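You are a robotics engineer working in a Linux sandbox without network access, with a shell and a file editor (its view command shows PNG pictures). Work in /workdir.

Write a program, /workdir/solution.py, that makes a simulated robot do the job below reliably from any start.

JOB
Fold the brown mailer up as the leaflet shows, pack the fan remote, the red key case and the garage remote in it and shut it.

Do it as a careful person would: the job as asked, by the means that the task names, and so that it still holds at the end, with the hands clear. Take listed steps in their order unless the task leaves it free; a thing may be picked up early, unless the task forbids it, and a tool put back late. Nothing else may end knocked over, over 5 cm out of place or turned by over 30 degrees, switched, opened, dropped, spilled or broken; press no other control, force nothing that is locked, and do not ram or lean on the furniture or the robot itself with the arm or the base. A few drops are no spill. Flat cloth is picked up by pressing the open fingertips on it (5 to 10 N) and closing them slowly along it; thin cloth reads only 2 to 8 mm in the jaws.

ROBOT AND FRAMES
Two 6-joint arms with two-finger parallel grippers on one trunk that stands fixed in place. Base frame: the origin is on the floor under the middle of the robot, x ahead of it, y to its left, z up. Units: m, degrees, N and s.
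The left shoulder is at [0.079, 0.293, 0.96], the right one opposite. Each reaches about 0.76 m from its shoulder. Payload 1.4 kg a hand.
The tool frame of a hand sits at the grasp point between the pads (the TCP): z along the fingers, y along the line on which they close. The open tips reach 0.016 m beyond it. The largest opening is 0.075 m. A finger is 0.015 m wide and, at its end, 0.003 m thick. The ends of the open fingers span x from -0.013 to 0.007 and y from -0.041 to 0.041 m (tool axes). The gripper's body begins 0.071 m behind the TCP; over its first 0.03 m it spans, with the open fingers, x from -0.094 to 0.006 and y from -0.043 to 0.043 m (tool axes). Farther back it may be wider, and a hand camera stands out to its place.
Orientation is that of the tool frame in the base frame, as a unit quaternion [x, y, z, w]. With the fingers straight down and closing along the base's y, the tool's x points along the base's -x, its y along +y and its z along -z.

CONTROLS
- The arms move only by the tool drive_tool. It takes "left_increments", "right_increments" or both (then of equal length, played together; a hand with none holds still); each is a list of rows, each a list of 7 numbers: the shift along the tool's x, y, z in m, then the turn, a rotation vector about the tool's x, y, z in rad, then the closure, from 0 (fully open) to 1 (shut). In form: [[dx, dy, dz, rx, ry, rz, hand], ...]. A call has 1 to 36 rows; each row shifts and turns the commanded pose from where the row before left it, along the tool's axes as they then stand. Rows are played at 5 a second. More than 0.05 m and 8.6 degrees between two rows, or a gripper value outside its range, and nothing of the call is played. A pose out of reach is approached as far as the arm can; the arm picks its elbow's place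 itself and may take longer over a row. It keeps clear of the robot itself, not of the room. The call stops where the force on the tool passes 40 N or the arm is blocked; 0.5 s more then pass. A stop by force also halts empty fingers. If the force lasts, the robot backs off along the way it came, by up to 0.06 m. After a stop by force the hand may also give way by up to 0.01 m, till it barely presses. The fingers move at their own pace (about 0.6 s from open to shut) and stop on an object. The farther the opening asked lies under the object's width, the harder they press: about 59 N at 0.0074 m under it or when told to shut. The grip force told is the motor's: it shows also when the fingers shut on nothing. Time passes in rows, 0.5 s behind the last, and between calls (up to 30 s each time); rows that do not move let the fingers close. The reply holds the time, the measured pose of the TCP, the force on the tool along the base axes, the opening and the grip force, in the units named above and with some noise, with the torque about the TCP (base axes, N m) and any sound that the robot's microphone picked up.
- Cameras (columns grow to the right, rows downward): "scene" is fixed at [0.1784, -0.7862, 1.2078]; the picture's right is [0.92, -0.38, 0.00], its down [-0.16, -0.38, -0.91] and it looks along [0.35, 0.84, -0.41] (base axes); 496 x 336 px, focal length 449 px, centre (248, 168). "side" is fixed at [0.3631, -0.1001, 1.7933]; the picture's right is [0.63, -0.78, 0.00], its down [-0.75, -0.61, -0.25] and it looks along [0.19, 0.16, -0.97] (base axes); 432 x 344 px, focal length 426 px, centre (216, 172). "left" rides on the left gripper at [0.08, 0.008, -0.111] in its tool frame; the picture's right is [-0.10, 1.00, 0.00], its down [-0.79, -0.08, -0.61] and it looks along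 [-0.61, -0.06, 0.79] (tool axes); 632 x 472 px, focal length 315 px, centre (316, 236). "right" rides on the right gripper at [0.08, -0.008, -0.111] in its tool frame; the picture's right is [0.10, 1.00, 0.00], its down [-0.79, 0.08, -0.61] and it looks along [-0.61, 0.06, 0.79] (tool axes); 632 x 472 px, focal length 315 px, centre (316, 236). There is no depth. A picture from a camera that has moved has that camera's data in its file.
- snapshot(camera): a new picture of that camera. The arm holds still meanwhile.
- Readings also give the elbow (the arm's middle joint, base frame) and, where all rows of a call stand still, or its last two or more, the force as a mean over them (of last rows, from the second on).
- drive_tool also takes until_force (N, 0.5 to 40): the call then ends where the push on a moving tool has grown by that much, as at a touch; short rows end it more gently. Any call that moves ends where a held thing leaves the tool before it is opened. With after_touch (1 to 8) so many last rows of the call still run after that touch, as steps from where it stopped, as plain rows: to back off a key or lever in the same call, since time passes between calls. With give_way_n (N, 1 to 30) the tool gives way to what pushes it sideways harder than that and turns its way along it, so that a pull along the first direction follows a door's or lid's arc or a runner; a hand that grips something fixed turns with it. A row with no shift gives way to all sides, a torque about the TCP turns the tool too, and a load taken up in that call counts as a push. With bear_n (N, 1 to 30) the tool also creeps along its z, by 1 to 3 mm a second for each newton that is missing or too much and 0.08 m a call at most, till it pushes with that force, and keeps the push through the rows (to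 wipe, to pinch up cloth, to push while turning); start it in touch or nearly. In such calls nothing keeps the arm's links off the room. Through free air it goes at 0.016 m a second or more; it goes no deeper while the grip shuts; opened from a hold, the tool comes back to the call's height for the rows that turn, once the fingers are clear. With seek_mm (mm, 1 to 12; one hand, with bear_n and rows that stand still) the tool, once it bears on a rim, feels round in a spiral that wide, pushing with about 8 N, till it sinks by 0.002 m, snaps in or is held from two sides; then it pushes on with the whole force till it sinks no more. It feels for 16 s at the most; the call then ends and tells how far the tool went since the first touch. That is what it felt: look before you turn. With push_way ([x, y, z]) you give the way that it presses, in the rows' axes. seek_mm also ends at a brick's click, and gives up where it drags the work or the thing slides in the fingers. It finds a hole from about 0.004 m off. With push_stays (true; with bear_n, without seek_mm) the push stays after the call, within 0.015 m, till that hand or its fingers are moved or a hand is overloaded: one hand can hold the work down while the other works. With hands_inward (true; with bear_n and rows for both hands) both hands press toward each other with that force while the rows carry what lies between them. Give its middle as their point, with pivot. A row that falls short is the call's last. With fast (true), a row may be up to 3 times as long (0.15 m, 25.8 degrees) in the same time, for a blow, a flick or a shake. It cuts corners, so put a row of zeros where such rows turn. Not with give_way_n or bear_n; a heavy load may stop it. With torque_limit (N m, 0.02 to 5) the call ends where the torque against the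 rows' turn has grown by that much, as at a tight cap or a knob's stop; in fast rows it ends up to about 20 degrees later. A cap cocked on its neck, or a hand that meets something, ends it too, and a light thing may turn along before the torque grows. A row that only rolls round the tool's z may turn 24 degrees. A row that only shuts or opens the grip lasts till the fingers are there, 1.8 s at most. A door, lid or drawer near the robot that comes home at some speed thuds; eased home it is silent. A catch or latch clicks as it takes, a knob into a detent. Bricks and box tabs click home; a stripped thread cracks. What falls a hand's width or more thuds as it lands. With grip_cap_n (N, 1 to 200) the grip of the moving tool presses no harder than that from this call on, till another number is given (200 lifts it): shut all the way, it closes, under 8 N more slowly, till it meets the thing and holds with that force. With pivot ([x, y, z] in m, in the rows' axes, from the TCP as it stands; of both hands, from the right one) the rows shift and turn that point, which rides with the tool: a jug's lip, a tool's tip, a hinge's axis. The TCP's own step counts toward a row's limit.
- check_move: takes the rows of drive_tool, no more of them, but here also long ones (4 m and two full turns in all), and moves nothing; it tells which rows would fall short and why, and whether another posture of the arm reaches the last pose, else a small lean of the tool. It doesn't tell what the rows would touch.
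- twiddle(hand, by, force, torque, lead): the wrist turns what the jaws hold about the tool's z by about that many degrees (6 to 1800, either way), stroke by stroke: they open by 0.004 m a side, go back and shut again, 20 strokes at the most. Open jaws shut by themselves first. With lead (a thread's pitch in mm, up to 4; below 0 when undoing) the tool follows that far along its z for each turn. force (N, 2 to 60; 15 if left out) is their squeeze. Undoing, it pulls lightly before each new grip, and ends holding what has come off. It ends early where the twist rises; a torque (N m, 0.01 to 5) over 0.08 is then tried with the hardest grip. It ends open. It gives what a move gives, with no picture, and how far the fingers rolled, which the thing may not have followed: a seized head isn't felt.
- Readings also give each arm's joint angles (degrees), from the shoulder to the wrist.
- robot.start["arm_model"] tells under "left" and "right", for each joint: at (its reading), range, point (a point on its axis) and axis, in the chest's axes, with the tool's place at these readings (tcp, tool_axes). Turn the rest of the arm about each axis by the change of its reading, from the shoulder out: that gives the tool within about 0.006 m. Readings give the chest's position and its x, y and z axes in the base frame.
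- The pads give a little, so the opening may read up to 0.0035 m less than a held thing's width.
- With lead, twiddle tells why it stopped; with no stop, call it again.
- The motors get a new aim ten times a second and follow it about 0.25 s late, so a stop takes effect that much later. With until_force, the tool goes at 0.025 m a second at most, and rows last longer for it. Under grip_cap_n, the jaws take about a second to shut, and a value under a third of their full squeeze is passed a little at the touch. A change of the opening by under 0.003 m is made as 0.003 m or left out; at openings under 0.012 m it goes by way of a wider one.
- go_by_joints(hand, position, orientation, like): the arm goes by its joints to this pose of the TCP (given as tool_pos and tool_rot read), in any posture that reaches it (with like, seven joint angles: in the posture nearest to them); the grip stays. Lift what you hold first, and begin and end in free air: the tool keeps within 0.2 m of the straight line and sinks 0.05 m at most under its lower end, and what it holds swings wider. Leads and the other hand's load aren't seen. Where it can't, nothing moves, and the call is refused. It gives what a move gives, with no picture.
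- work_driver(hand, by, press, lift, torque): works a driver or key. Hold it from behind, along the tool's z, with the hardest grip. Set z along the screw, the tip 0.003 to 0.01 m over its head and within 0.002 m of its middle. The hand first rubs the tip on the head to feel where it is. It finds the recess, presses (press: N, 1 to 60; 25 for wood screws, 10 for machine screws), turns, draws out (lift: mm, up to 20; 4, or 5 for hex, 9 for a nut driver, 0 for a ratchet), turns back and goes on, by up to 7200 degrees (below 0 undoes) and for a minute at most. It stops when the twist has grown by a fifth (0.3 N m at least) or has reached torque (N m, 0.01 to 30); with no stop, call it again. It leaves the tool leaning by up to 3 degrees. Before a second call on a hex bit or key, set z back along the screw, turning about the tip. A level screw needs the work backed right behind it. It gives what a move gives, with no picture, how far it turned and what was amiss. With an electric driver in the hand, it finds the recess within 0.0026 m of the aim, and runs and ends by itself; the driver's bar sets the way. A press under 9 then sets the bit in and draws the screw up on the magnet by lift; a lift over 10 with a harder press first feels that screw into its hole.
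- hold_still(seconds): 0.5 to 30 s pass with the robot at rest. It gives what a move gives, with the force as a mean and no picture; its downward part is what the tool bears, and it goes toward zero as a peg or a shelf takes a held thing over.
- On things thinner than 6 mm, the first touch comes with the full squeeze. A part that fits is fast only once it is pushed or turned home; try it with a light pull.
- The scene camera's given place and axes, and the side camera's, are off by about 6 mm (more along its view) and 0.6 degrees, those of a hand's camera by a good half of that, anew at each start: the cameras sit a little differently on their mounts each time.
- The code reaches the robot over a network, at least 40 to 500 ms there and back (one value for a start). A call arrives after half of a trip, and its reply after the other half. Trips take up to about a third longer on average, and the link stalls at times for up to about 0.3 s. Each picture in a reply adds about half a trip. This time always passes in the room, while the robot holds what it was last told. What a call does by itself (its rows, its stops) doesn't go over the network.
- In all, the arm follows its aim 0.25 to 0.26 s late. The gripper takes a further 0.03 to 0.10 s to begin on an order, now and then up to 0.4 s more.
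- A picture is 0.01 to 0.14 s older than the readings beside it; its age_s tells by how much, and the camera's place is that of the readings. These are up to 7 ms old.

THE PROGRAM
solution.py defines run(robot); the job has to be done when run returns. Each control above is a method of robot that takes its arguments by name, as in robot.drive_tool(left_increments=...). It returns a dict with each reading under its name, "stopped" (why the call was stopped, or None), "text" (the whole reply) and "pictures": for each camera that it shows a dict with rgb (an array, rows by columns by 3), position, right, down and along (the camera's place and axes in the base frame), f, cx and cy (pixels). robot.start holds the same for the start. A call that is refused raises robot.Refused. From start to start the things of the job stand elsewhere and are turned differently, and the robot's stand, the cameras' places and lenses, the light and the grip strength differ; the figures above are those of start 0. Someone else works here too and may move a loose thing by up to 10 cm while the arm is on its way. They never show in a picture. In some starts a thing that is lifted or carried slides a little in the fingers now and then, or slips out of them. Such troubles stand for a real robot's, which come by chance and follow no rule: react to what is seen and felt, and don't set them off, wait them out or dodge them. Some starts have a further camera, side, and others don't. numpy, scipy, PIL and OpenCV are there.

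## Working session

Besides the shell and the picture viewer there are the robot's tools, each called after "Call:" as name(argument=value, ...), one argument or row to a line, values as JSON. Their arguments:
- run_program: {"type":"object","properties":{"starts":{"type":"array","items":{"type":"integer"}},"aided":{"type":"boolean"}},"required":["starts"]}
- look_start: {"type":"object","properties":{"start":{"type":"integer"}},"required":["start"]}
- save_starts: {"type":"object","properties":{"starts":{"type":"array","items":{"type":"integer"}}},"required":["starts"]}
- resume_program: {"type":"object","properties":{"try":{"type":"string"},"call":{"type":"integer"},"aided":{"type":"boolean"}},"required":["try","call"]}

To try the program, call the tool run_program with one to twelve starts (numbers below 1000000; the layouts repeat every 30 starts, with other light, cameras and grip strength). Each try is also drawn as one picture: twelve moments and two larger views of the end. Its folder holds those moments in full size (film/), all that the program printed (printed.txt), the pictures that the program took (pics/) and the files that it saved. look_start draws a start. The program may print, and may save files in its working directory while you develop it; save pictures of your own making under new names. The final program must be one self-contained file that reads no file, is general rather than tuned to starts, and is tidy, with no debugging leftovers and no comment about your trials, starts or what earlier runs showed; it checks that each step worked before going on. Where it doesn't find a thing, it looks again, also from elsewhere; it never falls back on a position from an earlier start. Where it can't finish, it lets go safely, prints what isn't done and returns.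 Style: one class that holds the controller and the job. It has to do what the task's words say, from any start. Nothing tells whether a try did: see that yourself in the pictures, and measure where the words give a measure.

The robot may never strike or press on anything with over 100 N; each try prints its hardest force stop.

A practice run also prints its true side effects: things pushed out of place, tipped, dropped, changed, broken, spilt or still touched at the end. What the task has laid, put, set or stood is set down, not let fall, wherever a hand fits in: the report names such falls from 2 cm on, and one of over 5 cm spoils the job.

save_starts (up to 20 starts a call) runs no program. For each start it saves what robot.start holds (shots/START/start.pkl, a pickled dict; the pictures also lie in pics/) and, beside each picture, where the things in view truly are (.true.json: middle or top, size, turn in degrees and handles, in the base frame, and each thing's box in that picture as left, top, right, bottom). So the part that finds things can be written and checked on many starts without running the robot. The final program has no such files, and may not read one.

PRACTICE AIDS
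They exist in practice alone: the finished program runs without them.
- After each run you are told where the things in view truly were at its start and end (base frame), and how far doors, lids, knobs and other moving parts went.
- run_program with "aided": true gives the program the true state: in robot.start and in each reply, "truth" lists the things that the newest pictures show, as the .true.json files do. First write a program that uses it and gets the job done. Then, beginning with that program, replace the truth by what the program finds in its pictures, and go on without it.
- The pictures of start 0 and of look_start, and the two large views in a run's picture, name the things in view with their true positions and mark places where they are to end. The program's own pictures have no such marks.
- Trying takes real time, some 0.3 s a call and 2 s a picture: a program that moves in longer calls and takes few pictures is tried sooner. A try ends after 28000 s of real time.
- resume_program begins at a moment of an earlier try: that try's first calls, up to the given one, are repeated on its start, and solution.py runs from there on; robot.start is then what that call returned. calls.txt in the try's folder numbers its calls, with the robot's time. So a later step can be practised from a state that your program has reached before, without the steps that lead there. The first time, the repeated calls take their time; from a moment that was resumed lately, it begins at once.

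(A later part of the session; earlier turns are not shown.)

```bash
cd /workdir && cat job.py steps.py t_range.py
```

```text
from core import *

CARRIAGE = np.array([5.0, 0.0, -62.0])


class Job(Core):
    def park(self, side):
        self.move({side: self.at((-70, side * 230, 170), facing(-30 * side, 20), OPEN)})

    def hold_floor(self, side, x=0.0, y=25.0, hand=facing(0, 30), press=20.0, width=50.0):
        self.move({side: [self.at((x, side * y, z), hand, width) for z in (130, 15)]}, grip_cap_n=200)
        self.move({side: [self.at((x, side * y, 1), hand, width), self.at((x, side * y, 2), hand, width, -press * UP)]}, step=6)

    def withdraw(self, side, by=90.0):
        self.move({side: [raised(self.aim[side], 0), raised(self.aim[side], by)]})

    def pinch_up(self, side, hand, crease, outward, length, angle, end, ahead=18):
        """Take a panel between its crease and its edge and tip it up about the crease."""
        crease, outward = np.array([*crease, 0.0]), np.array([*outward, 0.0])
        axis, finger, press = np.cross(outward, UP), -np.sign(hand[:, 1] @ outward), 15.0
        tilt = max(-2.5, angle - ahead)
        span = length * np.cos(np.radians(angle - tilt))
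        wide = OPEN if tilt < 0 else span + 11

        def inner(inside, height, tilt, width, force=0.0):
            return self.at(crease - inside * outward + height * UP, turn(axis, tilt) @ hand, width, -force * UP, finger)

        def landed(width, height, force=0.0):
            aim = inner(9 - (wide - width) / 2 if tilt < 0 else 5, height + 2, tilt, width, force)
            return aim._replace(point=aim.point - [0, finger * 14 * (tilt < 0), 0])

        self.move({side: [raised(backed(landed(wide, 7), 30), 35), backed(landed(wide, 7), 30)]}, grip_cap_n=200)
        self.move({side: landed(wide, 7)}, step=12)
        self.settle(side)
        self.move({side: [landed(wide, -1), landed(wide, 0.5, press)]}, step=4)
        self.move({side: [landed(width, 0.5, press) for width in (*np.linspace(wide, span, 4)[1:], span, span)]})
        self.move({side: [landed(span, 0.5, press)._replace(width=span - 18)] * 4}, grip_cap_n=11)
        width = self.read_width(side)
        inside = (crease - self.where(side, inner(0, 0, tilt, width).point)) @ outward
        self.note(f'w {width:.1f} inside {inside:.1f}')
        self.move({side: [inner(inside, 2, t, width, press)._replace(width=span - 18) for t in (tilt, end)]}, swing=3)
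        self.wait(3)
        self.note(f'w {self.read_width(side):.1f}', look=True)
        opened = min(OPEN, width + 14)
        self.move({side: [inner(inside, 2, end, width, press * 0.7)._replace(width=opened)] * 3}, grip_cap_n=200)
        self.move({side: inner(inside, 2, end, width)._replace(width=opened)})
        self.move({side: [backed(self.aim[side], 35), raised(backed(self.aim[side], 35), 35)]})

    def hooked(self, panel, angles, edge, hand, width, finger, force, slope=0.0, depth=13.0):
        """A finger under a panel's edge or, once the panel has passed it, its tip on the panel's outer face."""
        pose = folded({**self.angles, **angles})[panel]
        normal, way = pose[:3, 2], hand @ rx(slope) @ UP
        outward = pose[:3, :3] @ np.cross(UP, PANELS[panel][2])
        passed = max(0.0, way @ normal)
        way = way - passed * (normal + outward)
        tip = apply(pose, (*edge, CARD / 2)) - CARD * normal + depth * way / np.linalg.norm(way)
        return self.at(tip, hand, width, force * normal, finger)

    def raise_front(self):
        def aim(angle, force=0.0):
            hand = ry(-np.interp(angle, [70, 110], [20, 0])) @ facing(90, 30)
            return self.hooked('front', {'front': angle}, (-122, -66), hand, OPEN, 1, force)

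        start = aim(self.angles['front'])
        start = start._replace(pose=frame(position=self.box[:3, :3] @ (-15, 0, 0)) @ start.pose)
        self.move({RIGHT: [raised(start, 60), start]})
        self.hold_floor(LEFT, 10, 35, facing(-90, 35))
        angles = np.linspace(self.angles['front'], 114, 16)
        self.move({RIGHT: [aim(angle, angle / 20) for angle in angles]}, step=12)
        self.wait(6)
        self.note('front', look=True)
        self.move({RIGHT: [aim(angle, max(0, angle - 70) / 8) for angle in np.linspace(114, 50, 8)]}, step=12)
        self.withdraw(RIGHT)

    def paddle(self, angle, force=0.0, out=76.0, under=3.0):
        """The right hand's shut fingers under the lid, close to its crease, with the back wall at `angle`."""
        pose, share = folded({'back': angle})['lid'], np.clip((angle - 24) / 86, 0, 1)
        hand = facing(10 + 70 * share, 70 - 4 * share, 84 + 4 * share)
        return self.at(apply(pose, (138, -out, -under)), hand, 0, force * pose[:3, 2], point=TIP)

    def raise_back(self):
        aim, start = self.paddle, self.angles['back']
        self.move({RIGHT: [raised(aim(start, 0, 175, 12), 90), aim(start, 0, 175, 12)]})
        self.hold_floor(LEFT, -32, 45, facing(0, 40), 24)
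        self.move({RIGHT: [aim(start, 0, 76, 12)] + [aim(angle, angle / 32) for angle in np.linspace(start, 116, 14)]}, step=14)
        self.wait(7)
        self.note('back', look=True)
        self.move({RIGHT: [aim(angle, max(0, angle - 65) / 16) for angle in np.linspace(110, 50, 7)] + [aim(50, 0, 175, 6)]})
        self.withdraw(RIGHT, 60)

    def fold_ear(self, side, wall, end=155.0):
        """Push an ear round with the shut fingers."""
        ear, way = (wall + ' ear', side), 1 if wall == 'back' else -1

        def aim(angle, force=0.0, out=128.0):
            pose = folded({wall: self.angles[wall], ear: angle})[ear]
            return self.at(apply(pose, (way * 87, side * out, -4)), facing(-90 * side, 52), 0, force * pose[:3, 2], point=TIP)

        start = self.at((way * 112, side * 128, 26), facing(-90 * side, 52), point=TIP)
        self.move({side: [raised(backed(start, 60), 50), backed(start, 60), start]})
        self.move({side: [aim(angle, angle / 60) for angle in np.linspace(0, end, 11)]}, step=12)
        self.wait(5)
        self.note(f'ear', look=True)
        self.move({side: [aim(130, 1.2), aim(105, 0.4), aim(80), backed(aim(80), 60)]})

    def raise_side(self, side, hold=True):
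        hand = rx(-48 * side) @ facing(0, 20)

        def aim(out, height, push=0.0):
            return self.at((0, side * out, height), hand, 0, (0, -side * push, 0.4 * push), -side)

        self.move({side: [aim(238, 110), aim(238, 10)]})
        if hold:
            self.hold_floor(-side)
        self.settle(side)
        self.move({side: [aim(216, 10), aim(204, 24, 1), aim(186, 36, 1)]}, step=8)
        self.note('lifted', look=True)
        self.move({side: [aim(160, 42, 1.5), aim(135, 45, 2)]}, step=10)
        self.note('lifted', look=True)
        self.move({side: [aim(110, 47, 3), aim(88, 47, 4)]}, step=10)
        self.wait(5)
        self.note('pushed', look=True)
        self.move({side: [aim(105, 47, 1), aim(135, 45), backed(aim(135, 45), 40)]})

    def rolled(self, side, total, force=(0, 0)):
        """The jaws astride a side wall whose inner wall has been turned by `total` from flat."""
        bend = (total - 90) / 2
        pose = folded({('outer', side): 90, ('top', side): bend, ('inner', side): bend})['inner', side]
        tip = apply(pose, (0, side * 205, -1.5))
        lean = np.interp(total, [120, 150, 180, 210, 240, 270], [55, 50, 30, 15, 5, 0])
        width = (94.7 - side * tip[1]) / np.cos(np.radians(lean)) - 1.5 if total >= 150 else 62
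        return self.at(tip, rx(-lean * side) @ facing(0, 25), width, (0, -side * force[0], -force[1]), -side)

    def brace(self):
        """Stand the front and back walls upright and leave the left hand holding both by their left ears.

        It grips the back ear and lays its fingers down on the front ear, while the right hand holds the front wall.
        """
        def wall(angle, width=0.0, press=0.0):
            tip = apply(folded({'front': angle})['front'], (-95, -42, CARD / 2))
            return self.at(tip, ry(angle - 90) @ facing(90, 27), width, -press * UP, point=TIP)

        def ear(angle, bend, width=0.0, press=0.0):
            name = 'back ear', LEFT
            move = folded({'back': angle, name: bend})[name] @ inverse(folded({'back': 88, name: 90})[name])
            aim = self.at(apply(move, (33, 90, 34)), move[:3, :3] @ facing(0, 55), width, -press * UP, point=TIP)
            return aim._replace(point=np.array([5.0, 0.0, -28.0]))

        front, back, bend = self.angles['front'], self.angles['back'], self.angles['back ear', LEFT]
        starts = {LEFT: ear(back, bend, 30), RIGHT: wall(front, 30)}
        self.move({side: [raised(backed(aim, 45), 50), backed(aim, 45)] for side, aim in starts.items()}, grip_cap_n=200)
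        self.move(starts, step=10)
        for side in SIDES:
            self.settle(side)
        self.move({side: [aim._replace(width=0)] * 6 for side, aim in starts.items()}, grip_cap_n=25)
        self.note(f'grips {self.read_width(1):.1f} {self.read_width(-1):.1f}', look=True)
        self.move({RIGHT: [wall(front + t * (91 - front), 0, 4 + 6 * t) for t in np.linspace(0, 1, 8)]}, step=6, swing=4)
        self.note('front', look=True)
        self.move({LEFT: [ear(back + t * (88 - back), bend + t * (90 - bend), 0, 2 * t) for t in np.linspace(0, 1, 8)]}, step=6, swing=4)
        self.note('back', look=True)
        self.move({LEFT: ear(89, 90, 0, 16)})
        self.note('pressed', look=True)
        self.move({RIGHT: [wall(91), wall(91, 30), wall(91, 30), backed(wall(91, 30), 50)]})

    def roll(self, side):
        """Roll an inner wall over its ears, squeeze it upright and press its top till the tabs click."""
        def astride(height, width, force=0.0, tilt=48):
            aim = self.at((38, side * 89.5, height), facing(0, tilt), width, point=TIP)
            return aim._replace(point=CARRIAGE, force=-force * UP)

        start = self.rolled(side, 120)
        face = apply(folded(self.angles)['inner', side], (0, side * 205, -16))
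        outside = self.at(face, start.pose[:3, :3].T.dot(self.box[:3, :3]).T, start.width, finger=-side)
        self.move({side: [raised(backed(outside, 30), 20), outside]}, grip_cap_n=15)
        self.move({side: start}, step=12)
        self.note('120', look=True)
        self.move({side: [self.rolled(side, total, (1.5, 2)) for total in np.linspace(120, 180, 7)]}, step=8, swing=5)
        self.note('180', look=True)
        self.move({side: [self.rolled(side, total, (1.5, 2)) for total in np.linspace(180, 265, 10)]}, step=8, swing=5)
        self.note('265', look=True)
        def upright(lean=0.0, width=0.0, press=0.0, height=24.0):
            return self.at((0, side * 89.7, height), rx(-lean * side) @ facing(0, 25), width, -press * UP, point=TIP)

        def heard(tag):
            self.note(f'{tag} {self.read_width(side):.1f} {self.reading[HAND[side]+"_grasp_force"]}', look=True)
            self.tell(side)
            return 'click' in self.reading['text']

        self.move({side: upright(-10, 40)._replace(width=self.aim[side].width + 12)}, swing=4)
        self.move({side: [upright(-10, 0, 3)] * 10}, grip_cap_n=45)
        if heard('squeezed'):
            return True
        self.move({side: [upright(-5, 0), upright(-3, 13), upright(0, 13), astride(30, 13)]}, swing=5)
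        self.move({side: [astride(28, 0)] * 6}, grip_cap_n=7)
        if heard('tilted'):
            return True
        for press in (12, 19, 26):
            self.move({side: [astride(20, 0, press)] * 3}, step=4)
            if heard(f'press {press}'):
                self.move({side: [astride(20, 0, 18)] * 4}, step=4)
                return True
        return False

    def unbrace(self):
        aim = self.aim[LEFT]
        opened = raised(aim, 1)._replace(width=24)
        self.move({LEFT: [raised(aim, 0), opened, opened, raised(backed(opened, 20), 15), raised(backed(opened, 40), 70)]}, step=12)

    def pick(self, side, item, heading, tilt=30.0):
        """item: its pose in the box frame; heading: along its length."""
        def aim(width, height=5.0):
            return self.at((*item[:2], height), facing(heading, tilt), width)

        self.move({side: [raised(backed(aim(68), 40), 90), backed(aim(68), 40)]}, grip_cap_n=200)
        self.move({side: aim(68)}, step=10)
        self.settle(side)
        self.move({side: [aim(0)] * 6}, grip_cap_n=25)
        self.note(f'grip {self.read_width(side):.1f}')
        self.move({side: raised(aim(0), 100)})
        self.note(f'lifted {self.read_width(side):.1f} {self.reading[HAND[side]+"_force"]}')

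    def place(self, side, y, tilt=30.0):
        lean = np.clip(y / 5, -10, 10)
        width = self.read_width(side)

        def aim(height, width=0.0, press=0.0):
            return self.at((4, y, CARD + 5 + height + abs(lean) / 3), rx(lean) @ facing(0, tilt), width, -press * UP)

        self.move({side: [self.at((-10, side * 215, 105), facing(0, tilt)), aim(95), aim(25)]})
        self.settle(side)
        self.move({side: [aim(0), aim(0, 0, 3)]}, step=5)
        self.note('down', look=True)
        self.move({side: [aim(0, width + 7)] * 3})
        self.move({side: [backed(aim(0, width + 7), 25), raised(backed(aim(0, width + 7), 40), 70)]}, step=10)

    def hold_wall(self, side):
        def aim(height, width, press=0.0):
            return self.at((-15, side * 89.7, height), facing(0, 52), width, -press * UP, point=TIP)

        self.move({side: [self.at((-30, side * 170, 130), facing(0, 52), 40, point=TIP), aim(100, 40)]}, grip_cap_n=200)
        self.move({side: aim(46, 40)}, step=12)
        self.settle(side)
        self.move({side: [aim(46, 0)] * 6 + [aim(46, 0, 10)]}, grip_cap_n=35)

    def let_go(self, side):
        aim = raised(self.aim[side], 0)
        self.move({side: [aim] + [aim._replace(width=34)] * 3 + [raised(aim._replace(width=34), 55)]}, step=12)
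        self.move({side: self.at((-30, side * 200, 130), facing(0, 45), 40, point=TIP)})

    def bend_flap(self, side, end=90.0):
        def aim(angle, width=0.0):
            move = folded({'back': 90, 'lid': -angle / 6, 'flap': angle})['flap'] @ inverse(folded({'back': 90})['flap'])
            return self.at(apply(move, (59, side * 40, 207)), move[:3, :3] @ facing(-90 * side, 40), width, point=TIP)

        start = aim(self.angles['flap'], 50)
        self.move({side: [backed(start, 70)]}, grip_cap_n=200)
        self.move({side: start}, step=12)
        self.move({side: [start._replace(width=0)] * 6}, grip_cap_n=25)
        self.note(f'grip {self.read_width(side):.1f}', look=True)
        self.move({side: [aim(angle) for angle in np.linspace(self.angles['flap'], end, 12)]}, swing=5)
        self.wait(6)
        self.note('bent', look=True)
        self.move({side: [aim(70), aim(54), aim(54, 30), aim(54, 30), backed(aim(54, 30), 60)]}, swing=5)

    def crease_flap(self, side, end=143.0):
        hand = facing(-90 * side, 35)

        def aim(angle, force=0.0, off=0.0):
            pose = folded({'back': 90, 'flap': angle})['flap']
            tip = apply(pose, (236.5 + 36, side * 25, -1.5 - off))
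            return self.at(tip, hand, min(OPEN, 60 - tip[0] + np.interp(angle, [70, 110], [20, 0])), force * pose[:3, 2], -side)

        start = self.angles['flap']
        self.move({side: [raised(aim(start, 0, 12), 30), aim(start, 0, 12)]}, grip_cap_n=20)
        for a, b in ((start, 100), (100, end)):
            self.move({side: [aim(angle, 4) for angle in np.linspace(a, b, 5)]}, step=6)
            self.note(f'flap {b} {self.read_width(side):.1f} {self.reading[HAND[side]+"_grasp_force"]}', look=True)
        self.wait(6)
        self.note('creased', look=True)
        self.move({side: [aim(115, 1.5), aim(95), aim(85, 0, 8), raised(aim(85, 0, 8), 50)]})

    def crease_wing(self, side, end=152.0):
        name = 'wing', side

        def aim(angle, force=0.0, off=0.0):
            give = force * np.interp(angle, [0, 30, 60, 100], [3, 7, 6, 0])
            pose = folded({'back': 90, name: angle})[name]
            reach = np.interp(angle, [60, 120], [40, 34])
            tip = apply(pose, (122 + 55, side * (82 + reach), -2.5 - off)) - (give, 0, 0)
            hand = facing(-90 * side, np.interp(angle, [0, 100], [56, 69]))
            return self.at(tip, hand, min(60, 60 - tip[0] + np.interp(angle, [60, 110], [30, 0])), force * pose[:3, 2], -side)

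        start = self.angles[name]
        self.move({side: [backed(aim(start, 0, 16), 50), aim(start, 0, 16)]}, grip_cap_n=20)
        for a, b in ((start, 45), (45, 70), (70, 100), (100, end)):
            self.move({side: [aim(angle, 2) for angle in np.linspace(a, b, 5)]}, step=8)
            self.note(f'wing {b} {self.read_width(side):.1f} {self.reading[HAND[side]+"_grasp_force"]}', look=True)
        self.wait(6)
        self.note('creased', look=True)
        self.move({side: [aim(125, 1), aim(105), aim(85, 0, 8), backed(aim(85, 0, 8), 70)]})

    def shut_lid(self, side):
        def inward(lid):
            return folded({'back': 90, 'lid': lid})['lid'][:3, 2]

        def steer(lid, push=0.0, flap=116.0, off=0.0, loose=0.0):
            poses, pitch = folded({'back': 90, 'lid': lid, 'flap': flap}), ry(-0.55 * lid)
            tip = apply(poses['flap'], (236.5 + 28, side * 10, -1.5 - off))
            width = (apply(poses['lid'], (200, 0, 0)) - tip) @ inward(lid) / (pitch[:, 0] @ inward(lid)) - 1.5
            force = push * inward(lid) - (not off) * poses['lid'][:3, 0]
            return self.at(tip, pitch @ facing(-90 * side, 35), width + loose, force, -side)

        def press(lid, force):
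            pose = folded({'back': 90, 'lid': lid})['lid']
            return self.at(apply(pose, (216, side * 10, 0)), facing(-90 * side, 35), 50, force * inward(lid), side)

        start = steer(0, 0, self.angles['flap'], 12, 16)
        self.move({side: [raised(start, 40), start]}, grip_cap_n=20)
        self.move({side: steer(0)}, step=5)
        self.note('pinched', look=True)
        push, lid = 0.0, 0
        for goal in (12, 24, 36, 48, 58, 66, 72, 72):
            self.move({side: [steer(angle, push + (angle - lid) / 30) for angle in np.linspace(lid, goal, 4)[1:]]}, step=7)
            behind, missing = self.lag(side, inward(goal))
            push, lid = push + (goal - lid) / 30 + 0.8 * missing, goal
            self.note(f'lid {goal} behind {behind:.1f} push {push:.1f} w {self.read_width(side):.1f} {self.reading[HAND[side]+"_grasp_force"]}', look=True)
        self.move({side: press(73, push)}, step=7)
        self.note('turned', look=True)
        self.move({side: [press(lid, push + 1) for lid in (80, 85, 90)]}, step=5)
        self.note('down', look=True)
        for force in (10, 17, 25):
            if 'click' in self.reading['text']:
                break
            self.move({side: [press(90, force)] * 3})
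            self.note(f'press {force}', look=True)
            self.tell(side)
        self.wait(6)
        self.withdraw(side)
"the experiment's stages (truth-aided)"
from bench import *
from job import *
def fake(d,**k):
    if d.dry: d.angles.update(k.get('a'))
def back(d):
    d.raise_back();fake(d,a={'back':61,('wing',-1):15});d.withdraw(1);d.look('back');d.mark('back')
    return d.angles['back']>55
def front(d):
    d.move({1:d.at((-30,200,150),facing(-30,20),50)})
    for i in range(4):
        a=d.angles['front'];lean,end=(0,30) if a<5 else (25,40)
        d.pinch_up(-1,facing(90,lean),(-59,-50),(-1,0),63,a,end);fake(d,a={'front':22});d.look('rel')
        if d.angles['front']>=14: break
    else: return
    d.raise_front();fake(d,a={'front':66});d.withdraw(1);d.look('front');d.mark('front')
    return d.angles['front']>55
def ears(d,s):
    d.move({s:d.at((-30,s*220,130),facing(-60*s,40),0)})
    d.hold_floor(-s)
    for w in ('front','back'):
        d.fold_ear(s,w);fake(d,a={(w+' ear',s):80});d.look(w+' ear')
    d.withdraw(-s,120);d.mark(f'ears{s}')
    return min(d.angles['front ear',s],d.angles['back ear',s])>55
def side(d,s):
    d.move({-s:[raised(d.aim[-s],max(0,150-d.where(-s)[2])),d.at((-30,-s*190,170),facing(0,20),50)]})
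    for i in range(4):
        a=d.angles['inner',s]+d.angles['top',s];end=37
        d.pinch_up(s,facing(0,20),(-6,s*163.2),(0,s),60,a,end);fake(d,a={('inner',s):22});d.look('rel')
        if d.angles['inner',s]+d.angles['top',s]>=14: break
    else: return
    d.raise_side(s);fake(d,a={('outer',s):50,('inner',s):25});d.withdraw(-s,120);d.look('side');d.mark(f'side{s}')
    return d.angles['outer',s]>35
def brace(d):
    d.move({-1:[raised(d.aim[-1],110)],1:d.at((30,110,150),facing(0,15),30)})
    d.brace();d.tell(1);fake(d,a={'front':90,'back':90})
    d.move({-1:[raised(d.aim[-1],60),d.at((-20,-210,170),rx(40)@facing(0,25),50)]});d.look('free')
    d.mark('braced');return min(d.angles['front'],d.angles['back'])>82
def left(d):
    s=1
    for i in range(3):
        a=d.angles['inner',s]+d.angles['top',s]
        if a>=14: break
        d.pinch_up(s,facing(0,23),(-12,s*163.2),(0,s),60,a,37);fake(d,a={('inner',s):22});d.look('rel')
    d.raise_side(s,False);fake(d,a={('outer',s):58,('inner',s):22});d.look('side');d.mark('side1')
    return d.angles['outer',s]>35
def pack(d):
    for name,s,y in (('red key case',-1,-49),('fan remote',1,50),('garage remote',1,0)):
        t=d.truth[name];p=apply(inverse(d.box),1000*np.array(t['centre']));yaw=np.degrees(np.arctan2(d.box[1,0],d.box[0,0]))
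        c=1000*np.array(t['centre']);rad=np.degrees(np.arctan2(c[1]-s*300,c[0]-60))-15*s
        h=(t['yaw']+90-rad+90)%180-90+rad-yaw
        print(name,p,h)
        d.pick(s,p,h);d.place(s,y);d.move({s:d.at((-70,s*230,170),facing(-30*s,20),OPEN)});d.look('placed')
        if not d.dry: t=d.truth[name];print('   ->',apply(inverse(d.box),1000*np.array(t['centre'])),t['yaw'],t['tilt'])
    d.mark('packed')
import io,contextlib,re
from chk import *
import steps
def whole(d):
    S=steps
    yield 'park';d.park(1);d.park(-1)
    yield 'back';S.back(d)
    yield 'front';S.front(d)
    yield 'earsL';S.ears(d,1)
    yield 'earsR';S.ears(d,-1)
    yield 'side';S.side(d,-1)
    yield 'brace';S.brace(d)
    yield 'rollR';d.roll(-1);d.unbrace()
    yield 'left';S.left(d)
    yield 'rollL';d.roll(1)
    d.angles.update({k:90 for k in d.angles if k not in('lid','flap') and k[0]!='wing'});d.withdraw(1);d.withdraw(-1);d.park(1);d.park(-1)
    yield 'place';d.place(-1,-49);d.park(-1);d.place(1,50);d.place(1,0)
    yield 'hold';d.hold_wall(1)
    yield 'flap';d.bend_flap(-1);d.angles['flap']=49;d.crease_flap(-1);d.angles['flap']=87
    yield 'wingR';d.crease_wing(-1);d.let_go(1);d.hold_wall(-1)
    yield 'wingL';d.crease_wing(1);d.park(1);d.let_go(-1)
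    yield 'lid';d.shut_lid(-1)
    yield 'end'
for x0,y0 in eval(sys.argv[1]):
    d=dry(x0,y0);out=[];g=whole(d);tag=None
    while True:
        f=io.StringIO()
        with contextlib.redirect_stdout(f): nxt=next(g,None)
        w={}
        for k,v in re.findall(r'(UNREACH|LIMIT|PLATFORM|HANDS) (-?\d+)',f.getvalue()): w[k]=min(w.get(k,99),int(v))
        if w: out.append(f"{tag}:"+','.join(f'{k[0]}{v}' for k,v in w.items()))
        tag=nxt
        if nxt is None: break
    print(x0,y0,' '.join(out))
```

```bash
cd /workdir && cat bench.py | head -120; cat t_dry1.py; cat zoom.py mont.py
```

```text
"development wrapper: truth, logs, checkpoints, offline dry runs"
import pickle,json,glob,os,sys
from core import *
np.set_printoptions(precision=1,suppress=True,linewidth=170)
OFF={3:{1:[0.51,-0.31,1.04,-2.05,0.21,0.42,-1.6,0.3,3.2,0.96,-0.52],-1:[-0.88,-0.58,0.9,3.96,-1.88,1.69,18.6,-0.2,-0.6,-0.83,0.03]},
     8:{1:[0.15,-0.02,0.53,1.26,0.92,1.82,6.2,-2.2,0.2,0.72,-0.58],-1:[0.35,-1.02,1.47,-1.47,1.46,-1.88,0,4.4,-0.9,-0.45,-0.29]}}
NAMES={'front wall':'front','back wall':'back','lid':'lid','tuck flap':'flap'}
for s_,n_ in HAND.items():
    for a_,b_ in (('front ear','front ear'),('back ear','back ear'),('outer wall','outer'),('wall top','top'),('inner wall','inner'),('lid wing','wing')): NAMES[f'{n_} {a_}']=(b_,s_)
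def short(k): return {'front':'FW','back':'BW','lid':'LID','flap':'TF'}[k] if isinstance(k,str) else 'LR'[k[1]<0]+{'front ear':'FE','back ear':'BE','outer':'O','top':'T','inner':'I','wing':'W'}[k[0]]
def showang(a): return ' '.join(f'{short(k)}{a[k]:.0f}' for k in PANELS if k in a and abs(a[k])>0.7)
def spheres(c,side,q,width):
    T,P,A=c.forward(side,q);w=width/2
    S=[(P[2]+(P[3]-P[2])*t,22,'fore') for t in np.linspace(0,0.9,8)]+[(P[3],53,'w1'),(P[4]+A[4]*side*28,37,'w2')]
    L=[((-44,0,z),27,'roll') for z in np.linspace(-210,-100,5)]+[((x,y,-80),9,'plate') for x in np.linspace(-85.5,-2.5,5) for y in np.linspace(-41,41,5)]
    for s in(-1,1): L+=[((-3,s*w,5),8,'tip'),((-36,s*(w+17),-45),11,'fing')]
    L+=[((90,8*side,-112),16,'cam'),((30,8*side,-115),8,'boom')]
    S+=[(apply(T,p),r,n) for p,r,n in L]
    return np.array([s[0] for s in S]),np.array([s[1] for s in S]),[s[2] for s in S]
def hand_points(side,width):
    P=[];N=[]
    for f in(-1,1):
        for t in np.linspace(0.15,1,10):
            for u in np.linspace(0,1,5):
                for v in(0,1): P.append([4-u*(12+67*t),f*(width/2+v*(3+23*t)),16-76*t]);N.append(f'fing{f:+d}')
    for x in np.linspace(-94,6,8):
        for y in np.linspace(-43,43,7):
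            for z in(-71,-100): P.append([x,y,z]);N.append('plate')
    for z in np.linspace(-100,-200,6):
        for a in np.arange(0,6.28,0.7): P.append([-44+29*np.cos(a),29*np.sin(a),z]);N.append('motor')
    for x in np.linspace(6,80,8): P.append([x,8*side,-115]);N.append('boom')
    for d in np.r_[np.eye(3),-np.eye(3)]: P.append(np.array([88,8*side,-114])+12*d);N.append('cam')
    return np.array(P),N
def panel_gap(P,angles):
    "distance of points (box frame) to each panel"
    out={}
    for k,T in folded(angles).items():
        X=apply(inverse(T),P);poly=np.array(PANELS[k][3],float);a=poly;b=np.roll(poly,-1,0);e=b-a
        d=X[:,None,:2]-a;t=np.clip((d*e).sum(2)/(e*e).sum(1),0,1);dist=np.linalg.norm(d-t[...,None]*e,axis=2).min(1)
        ins=(((a[:,1]>X[:,None,1])!=(b[:,1]>X[:,None,1]))&(d[...,0]<e[:,0]*d[...,1]/np.where(e[:,1]==0,1e-9,e[:,1]))).sum(1)%2==1
        out[k]=np.hypot(np.where(ins,0,dist),X[:,2]-1.5)-1.5
    return out
class Counter:
    def __init__(s,robot,n=0): s.r=robot;s.n=n;s.start=robot.start;s.Refused=getattr(robot,'Refused',RuntimeError)
    def __getattr__(s,k):
        f=getattr(s.r,k)
        def g(**a):
            s.n+=1;r=f(**a)
            if r.get('stopped'): print('  STOP',s.n,r['stopped'])
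            for l in r.get('text','').split('\n'):
                if 'sound' in l or 'heard' in l or 'out of reach' in l: print('  !',s.n,l[:200])
            return r
        return g
class Bench:
    dry=False
    def begin(s,robot,start,resume=None):
        s.log=[];s.worst={};s.truth={}
        if resume:
            run,tag=resume;st=pickle.load(open(glob.glob(f'/workdir/runs/{run:03d}_*/mark_{tag}.pkl')[0],'rb'));n=st.pop('calls');st.pop('dry',0);st.pop('settle',0);s.__dict__.update(st);s.robot=Counter(robot,n)
            if s.dry: robot.T={h:s.command[h].copy() for h in SIDES}
            return
        s.base_init(Counter(robot))
        if start in OFF:
            for h in SIDES:
                o=OFF[start][h];p=s.chain[h]['points'][0];s.offset[h]=np.radians(o[:6]);s.mount[h]=frame(position=p+o[6:9])@frame(spin(np.radians(o[9:]+[0])))@frame(position=-p);s.take_over(h)
            s.peek('start')
    def mark(s,tag):
        if s.dry: print('== mark',tag);return
        st={k:v for k,v in s.__dict__.items() if k not in('robot','log')};st['calls']=s.robot.n
        pickle.dump(st,open(f'mark_{tag}.pkl','wb'));print('== mark',tag,'call',s.robot.n)
    def peek(s,tag='',cams=('side',),use=True):
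        if s.dry:
            if tag!='start': print('  --',tag,showang(s.angles))
            return
        a={};m=None
        for c in cams:
            r=s.robot.snapshot(camera=c);tr={t['name']:t for t in r.get('truth') or []};s.truth.update(tr)
            s.log.append(dict(tag=tag,cam=c,pic=r['pictures'][c],r={k:v for k,v in s.reading.items() if k not in('pictures','text')},truth=r.get('truth'),call=s.robot.n))
            a.update({NAMES[k[13:]]:t['now'] for k,t in tr.items() if 'now' in t and k[13:] in NAMES});m=tr.get('brown mailer',m)
        if use:
            s.angles.update(a)
            if m: s.box=frame(rz(m['yaw']+90),[m['centre'][0]*1000,m['centre'][1]*1000,TABLE])
        print('  [%d]'%(len(s.log)-1),tag,'t',s.reading['t'],showang(a),'|',m and (m['centre'],m['yaw']+90,m['tilt']))
    def note(s,text,look=False):
        print('   ',text,end='' if look else '\n')
        if look: s.peek('',('side','scene'))
    def look(s,tag=''): s.peek(tag)
    def tell(s,h,tag=''):
        if s.dry: return
        a=s.aim[h];Rm=s.box[:3,:3].T;T=s.true_pose(h)
        print('  ',tag,HAND[h][0],'tip',s.where(h),'err',Rm@(apply(T,a.point)-apply(a.pose,a.point)),np.degrees(Rm@rotvec(T[:3,:3]@a.pose[:3,:3].T)),'F',Rm@s.reading[HAND[h]+'_force'],'w',round(s.read_width(h),1),s.reading[HAND[h]+'_grasp_force'])
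    def low(s,key,v,what):
        if key not in s.worst or v<s.worst[key][0]: s.worst[key]=(v,what)
    def note_miss(s,h,q,miss):
        if miss>2: s.low('UNREACH',-miss,(HAND[h],np.degrees(q).round()))
        lim=s.chain[h]['range'];m=np.degrees(np.minimum(q-lim[:,0],lim[:,1]-q))
        if m.min()<4: s.low('LIMIT',m.min(),(HAND[h],int(m.argmin())))
    def note_step(s):
        S={h:spheres(s,h,s.joints[h],s.aim[h].width) for h in SIDES};(p,r,n),(p2,r2,n2)=S[1],S[-1]
        D=np.linalg.norm(p[:,None]-p2,axis=2)-r[:,None]-r2;i,j=np.unravel_index(D.argmin(),D.shape)
        if D.min()<15: s.low('HANDS',D.min(),(n[i],n2[j]))
        for h,(p,r,n) in S.items():
            d=np.linalg.norm(np.maximum(np.abs(p-[-40,0,827.5])-[200,433,27.5],0),axis=1)-r
            if d.min()<15: s.low('PLATFORM',d.min(),(HAND[h],n[d.argmin()]))
            if s.dry:
                P,N=hand_points(h,s.aim[h].width);P=apply(inverse(s.box)@s.aim[h].pose,P);z=np.where([k[0]=='f' for k in N],99,P[:,2])
                if z.min()<10: s.low('TABLE',z.min(),(HAND[h],N[z.argmin()]))
                for k,d in panel_gap(P,s.angles).items():
                    if d.min()<3: s.low(f'touch {HAND[h][0]} '+('floor' if k=='floor' else short(k)),d.min(),N[d.argmin()])
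    def drive(s,rows,**kw):
        if s.worst: print('  WARN',s.robot.n+1,'; '.join(f'{k} {v[0]:.0f} {v[1]}' for k,v in s.worst.items()));s.worst={}
        return super().drive(rows,**kw)
    def save(s):
        if not s.dry: pickle.dump(s.log,open('log.pkl','wb'))
class Fake:
    "offline stand-in: goes exactly where it is told"
    def __init__(s,start=3):
        s.start=pickle.load(open(f'/workdir/shots/{start}/start.pkl','rb'));s.r=dict(s.start,stopped=None,text='')
        s.T={h:frame(Rotation.from_quat(s.r[HAND[h]+'_tool_rot']).as_matrix(),1000*np.array(s.r[HAND[h]+'_tool_pos'])) for h in SIDES}
    def drive_tool(s,**k):
from rig import *
from colstat import load
for i in eval(sys.argv[1]):
    print('---',i);d=make(Prep,Fake(i),dry=True);s,tr=load(i);t=tr['brown mailer'];d.box=frame(rz(t['yaw']+90),[*1000*np.array(t['centre'][:2]),TABLE])
    for v in VIEWPOINTS[:(99 if i==0 else 1)]+LOOKOUTS[:(9 if i==0 else 1)]: d.go_to_look(*v)
    d.place=frame(position=(385,-15,TABLE))
    while offset_between(d.place,d.box)[0]>1 or abs(heading_of(d.box))>1: d.drag();d.park(*SIDES)
import sys,pickle,cv2,glob,numpy as np
from mont import mont
L=pickle.load(open(glob.glob(f'runs/{int(sys.argv[1]):03d}_*')[0]+'/log.pkl','rb'))
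idx=eval(sys.argv[2]);cols=int(sys.argv[3]);half=float(sys.argv[4]) if len(sys.argv)>4 else 0.13
off=np.array(eval(sys.argv[5]))/1000 if len(sys.argv)>5 else np.array([0,0,0.05])
ims=[];c=None
for i in idx:
    p=L[i]['pic']
    for t in L[i]['truth'] or []:
        if t['name']=='brown mailer': c=np.array([*t['centre'][:2],0.74])
    X=c+off-np.array(p['position']);d=X@p['along'];u=np.array([X@p['right'],X@p['down']])/d*p['f']+[p['cx'],p['cy']];r=half/d*p['f']
    k=440/(2*r);M=np.array([[k,0,220-k*u[0]],[0,k,180-k*u[1]]])
    im=cv2.warpAffine(p['rgb'],M,(440,360),flags=cv2.INTER_CUBIC);ims.append((255*(im/255.)**0.65).astype(np.uint8))
mont(ims,cols,'v/a.png',1,idx)
import sys,pickle,numpy as np,cv2
def mont(ims,cols,out,scale=1,labels=None):
    h=max(i.shape[0] for i in ims);w=max(i.shape[1] for i in ims)
    rows=(len(ims)+cols-1)//cols;W=np.zeros((rows*h,cols*w,3),np.uint8)
    for k,i in enumerate(ims):
        i=np.ascontiguousarray(i).copy()
        if labels: cv2.putText(i,str(labels[k]),(4,16),0,0.5,(255,255,0),1,cv2.LINE_AA)
        W[k//cols*h:k//cols*h+i.shape[0],k%cols*w:k%cols*w+i.shape[1]]=i
    if scale!=1: W=cv2.resize(W,None,fx=scale,fy=scale,interpolation=cv2.INTER_CUBIC if scale>1 else cv2.INTER_AREA)
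    cv2.imwrite(out,W[:,:,::-1])
if __name__=='__main__':
    import glob
    run=glob.glob(f'runs/{int(sys.argv[1]):03d}_*')[0];L=pickle.load(open(run+'/log.pkl','rb'))
    idx=eval(sys.argv[2],{'N':len(L),'L':L}) if len(sys.argv)>2 else range(len(L));idx=list(idx)
    cols=int(sys.argv[3]) if len(sys.argv)>3 else 3;sc=float(sys.argv[4]) if len(sys.argv)>4 else 1
    ims=[L[i]['pic']['rgb'][::-1,::-1] if L[i]['cam'] in('left','right') else L[i]['pic']['rgb'] for i in idx]
    mont(ims,cols,'v/a.png',sc,[f"{i} {L[i]['cam']} {L[i]['tag']}" for i in idx])
```

```bash
cd /workdir && ls -la --time-style=full-iso runs/074_start*/ | head -70; for s in 0 13 14 23; do grep -h "== mark" runs/074_start$s/printed.txt; done; sed -n 120,150p bench.py; cat chk.py
```

```text
runs/074_start0/:
total 42728
drwxr-xr-x  4 agent agent     4096 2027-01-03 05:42:49.656564643 +0000 .
drwxr-xr-x 77 agent agent     4096 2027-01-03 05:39:39.692557700 +0000 ..
-rw-r--r--  1 agent agent     2135 1970-01-01 00:00:00.000000000 +0000 calls.txt
drwxr-xr-x  2 agent agent     4096 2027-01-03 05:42:49.612564642 +0000 film
-rw-r--r--  1 agent agent  1561763 1970-01-01 00:00:00.000000000 +0000 film.png
-rw-r--r--  1 agent agent 40989388 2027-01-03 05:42:38.508564236 +0000 log.pkl
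-rw-r--r--  1 agent agent   388396 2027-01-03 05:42:38.491569185 +0000 mark_end.pkl
-rw-r--r--  1 agent agent   388392 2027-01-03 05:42:22.590973273 +0000 mark_square.pkl
-rw-r--r--  1 agent agent   387973 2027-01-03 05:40:38.344446416 +0000 mark_surveyed.pkl
drwxr-xr-x  2 agent agent     4096 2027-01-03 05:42:21.645527259 +0000 pics
-rw-r--r--  1 agent agent     1280 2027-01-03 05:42:38.487098525 +0000 printed.txt
-rw-r--r--  1 agent agent      818 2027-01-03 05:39:39.353464312 +0000 solution.py

runs/074_start13/:
total 50552
drwxr-xr-x  4 agent agent     4096 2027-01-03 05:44:49.992569041 +0000 .
drwxr-xr-x 77 agent agent     4096 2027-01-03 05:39:39.692557700 +0000 ..
-rw-r--r--  1 agent agent     2368 1970-01-01 00:00:00.000000000 +0000 calls.txt
drwxr-xr-x  2 agent agent     4096 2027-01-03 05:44:49.944569040 +0000 film
-rw-r--r--  1 agent agent  1545197 1970-01-01 00:00:00.000000000 +0000 film.png
-rw-r--r--  1 agent agent 49795156 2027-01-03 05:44:35.744568521 +0000 log.pkl
-rw-r--r--  1 agent agent   387981 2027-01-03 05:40:36.899794012 +0000 mark_surveyed.pkl
drwxr-xr-x  2 agent agent     4096 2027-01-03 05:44:34.511603550 +0000 pics
-rw-r--r--  1 agent agent     1856 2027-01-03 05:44:35.720568520 +0000 printed.txt
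-rw-r--r--  1 agent agent      818 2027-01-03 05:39:39.707783571 +0000 solution.py

runs/074_start14/:
total 27672
drwxr-xr-x  4 agent agent     4096 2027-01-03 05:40:58.352560575 +0000 .
drwxr-xr-x 77 agent agent     4096 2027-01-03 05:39:39.692557700 +0000 ..
-rw-r--r--  1 agent agent      946 1970-01-01 00:00:00.000000000 +0000 calls.txt
drwxr-xr-x  2 agent agent     4096 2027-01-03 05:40:58.324560574 +0000 film
-rw-r--r--  1 agent agent  1637569 1970-01-01 00:00:00.000000000 +0000 film.png
-rw-r--r--  1 agent agent 26277016 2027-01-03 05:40:51.808560336 +0000 log.pkl
-rw-r--r--  1 agent agent   387912 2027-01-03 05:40:40.786464941 +0000 mark_surveyed.pkl
drwxr-xr-x  2 agent agent     4096 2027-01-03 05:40:48.238555347 +0000 pics
-rw-r--r--  1 agent agent     1136 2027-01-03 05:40:51.793479505 +0000 printed.txt
-rw-r--r--  1 agent agent      818 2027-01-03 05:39:39.352538582 +0000 solution.py

runs/074_start23/:
total 9216
drwxr-xr-x  4 agent agent    4096 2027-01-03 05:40:04.596558610 +0000 .
drwxr-xr-x 77 agent agent    4096 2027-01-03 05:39:39.692557700 +0000 ..
-rw-r--r--  1 agent agent     275 1970-01-01 00:00:00.000000000 +0000 calls.txt
drwxr-xr-x  2 agent agent    4096 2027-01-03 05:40:04.592558610 +0000 film
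-rw-r--r--  1 agent agent 1265661 1970-01-01 00:00:00.000000000 +0000 film.png
-rw-r--r--  1 agent agent 8142058 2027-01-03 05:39:59.440558422 +0000 log.pkl
drwxr-xr-x  2 agent agent    4096 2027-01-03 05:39:57.490961351 +0000 pics
-rw-r--r--  1 agent agent     968 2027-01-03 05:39:59.428558422 +0000 printed.txt
-rw-r--r--  1 agent agent     818 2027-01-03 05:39:39.493092824 +0000 solution.py
== mark surveyed call 42 t 42.5 real 57
== mark square call 96 t 127.8 real 161
== mark end call 106 t 149.7 real 177
== mark surveyed call 37 t 49.9 real 56
== mark surveyed call 42 t 49.5 real 60
    def drive_tool(s,**k):
        for h,n in HAND.items():
            for row in k.get(n+'_increments',[]):
                assert np.linalg.norm(row[:3])<0.05 and np.linalg.norm(row[3:6])<np.radians(8.6),row
                s.T[h]=s.T[h]@frame(spin(row[3:6]),1000*np.array(row[:3]));s.r[n+'_grip_width']=0.075*(1-row[6]) if k.get('grip_cap_n',200)>100 else s.r[n+'_grip_width']
            s.r[n+'_tool_pos']=s.T[h][:3,3]/1000;s.r[n+'_tool_rot']=Rotation.from_matrix(s.T[h][:3,:3]).as_quat()
        return dict(s.r)
    def hold_still(s,**k): return dict(s.r)
def make(Job,robot,start=3,resume=None,dry=False):
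    class B(Bench,Job):
        def __init__(s): pass
        def base_init(s,r): Job.__init__(s,r)
    b=B();b.dry=dry
    b.begin(robot,start,resume)
    if dry: b.settle=lambda *a,**k:None;b.true_pose=lambda h,j=None:b.aim[h].pose
    if dry and not resume: b.box=frame(position=(400,0,TABLE))
    return b
def go(d,paths,**k):
    if not d.move(paths,**k): raise Unfinished('stop')
from bench import *
from job import *
def dry(x0=400,y0=0,start=3):
    d=make(Job,Fake(start),start=None,dry=True);d.box=frame(position=(x0,y0,TABLE));return d
SEED={1:np.radians([-30,80,70,-60,0,0.]),-1:np.radians([30,80,70,-60,0,0.])}
def ik(d,h,aim,q=None):
    best=None
    for q0 in ([q] if q is not None else [])+[d.joints[h]]:
        j,m=d.joints_for(h,aim.pose,q0)
        if best is None or m<best[1]: best=(j,m)
        if m<0.5: break
    j,m=best;lim=d.chain[h]['range'];return j,m,np.degrees(np.minimum(j-lim[:,0],lim[:,1]-j))
def check(d,h,aim,angles,q=None,other=None,show=True,tag=''):
    j,m,mar=ik(d,h,aim,q)
    P,N=hand_points(h,aim.width);P=apply(inverse(d.box)@aim.pose,P);z=np.where([k[0]=='f' for k in N],99,P[:,2])
    S,r,n=spheres(d,h,j,aim.width);Sb=apply(inverse(d.box),S);arm=[i for i,k in enumerate(n) if k in('fore','w1','w2')]
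    za=(Sb[arm,2]-r[arm]).min()
    pl=(np.linalg.norm(np.maximum(np.abs(S-[-40,0,827.5])-[200,433,27.5],0),axis=1)-r).min()
    A={**d.angles,**angles};g={k:(v.min(),N[v.argmin()]) for k,v in panel_gap(P,A).items()}
    for k,v in panel_gap(Sb[arm],A).items():
        if (v-r[arm]).min()<g[k][0]: g[k]=((v-r[arm]).min(),'arm')
    hh=99
    if other is not None:
        j2,_,_=ik(d,-h,other);S2,r2,n2=spheres(d,-h,j2,other.width);D=np.linalg.norm(S[:,None]-S2,axis=2)-r[:,None]-r2;hh=D.min()
    if show: print(tag,f'miss {m:.0f} lim {mar.min():.0f}(j{mar.argmin()}) table {z.min():.0f} {N[z.argmin()]} fz {P[:,2].min():.0f} arm {za:.0f} plat {pl:.0f} hands {hh:.0f} |',' '.join(f"{'floor' if k=='floor' else short(k)}:{v[0]:.0f}{v[1]}" for k,v in g.items() if v[0]<8))
    return j,dict(miss=m,lim=mar.min(),table=min(z.min(),za),plat=pl,hands=hh,g=g)
```

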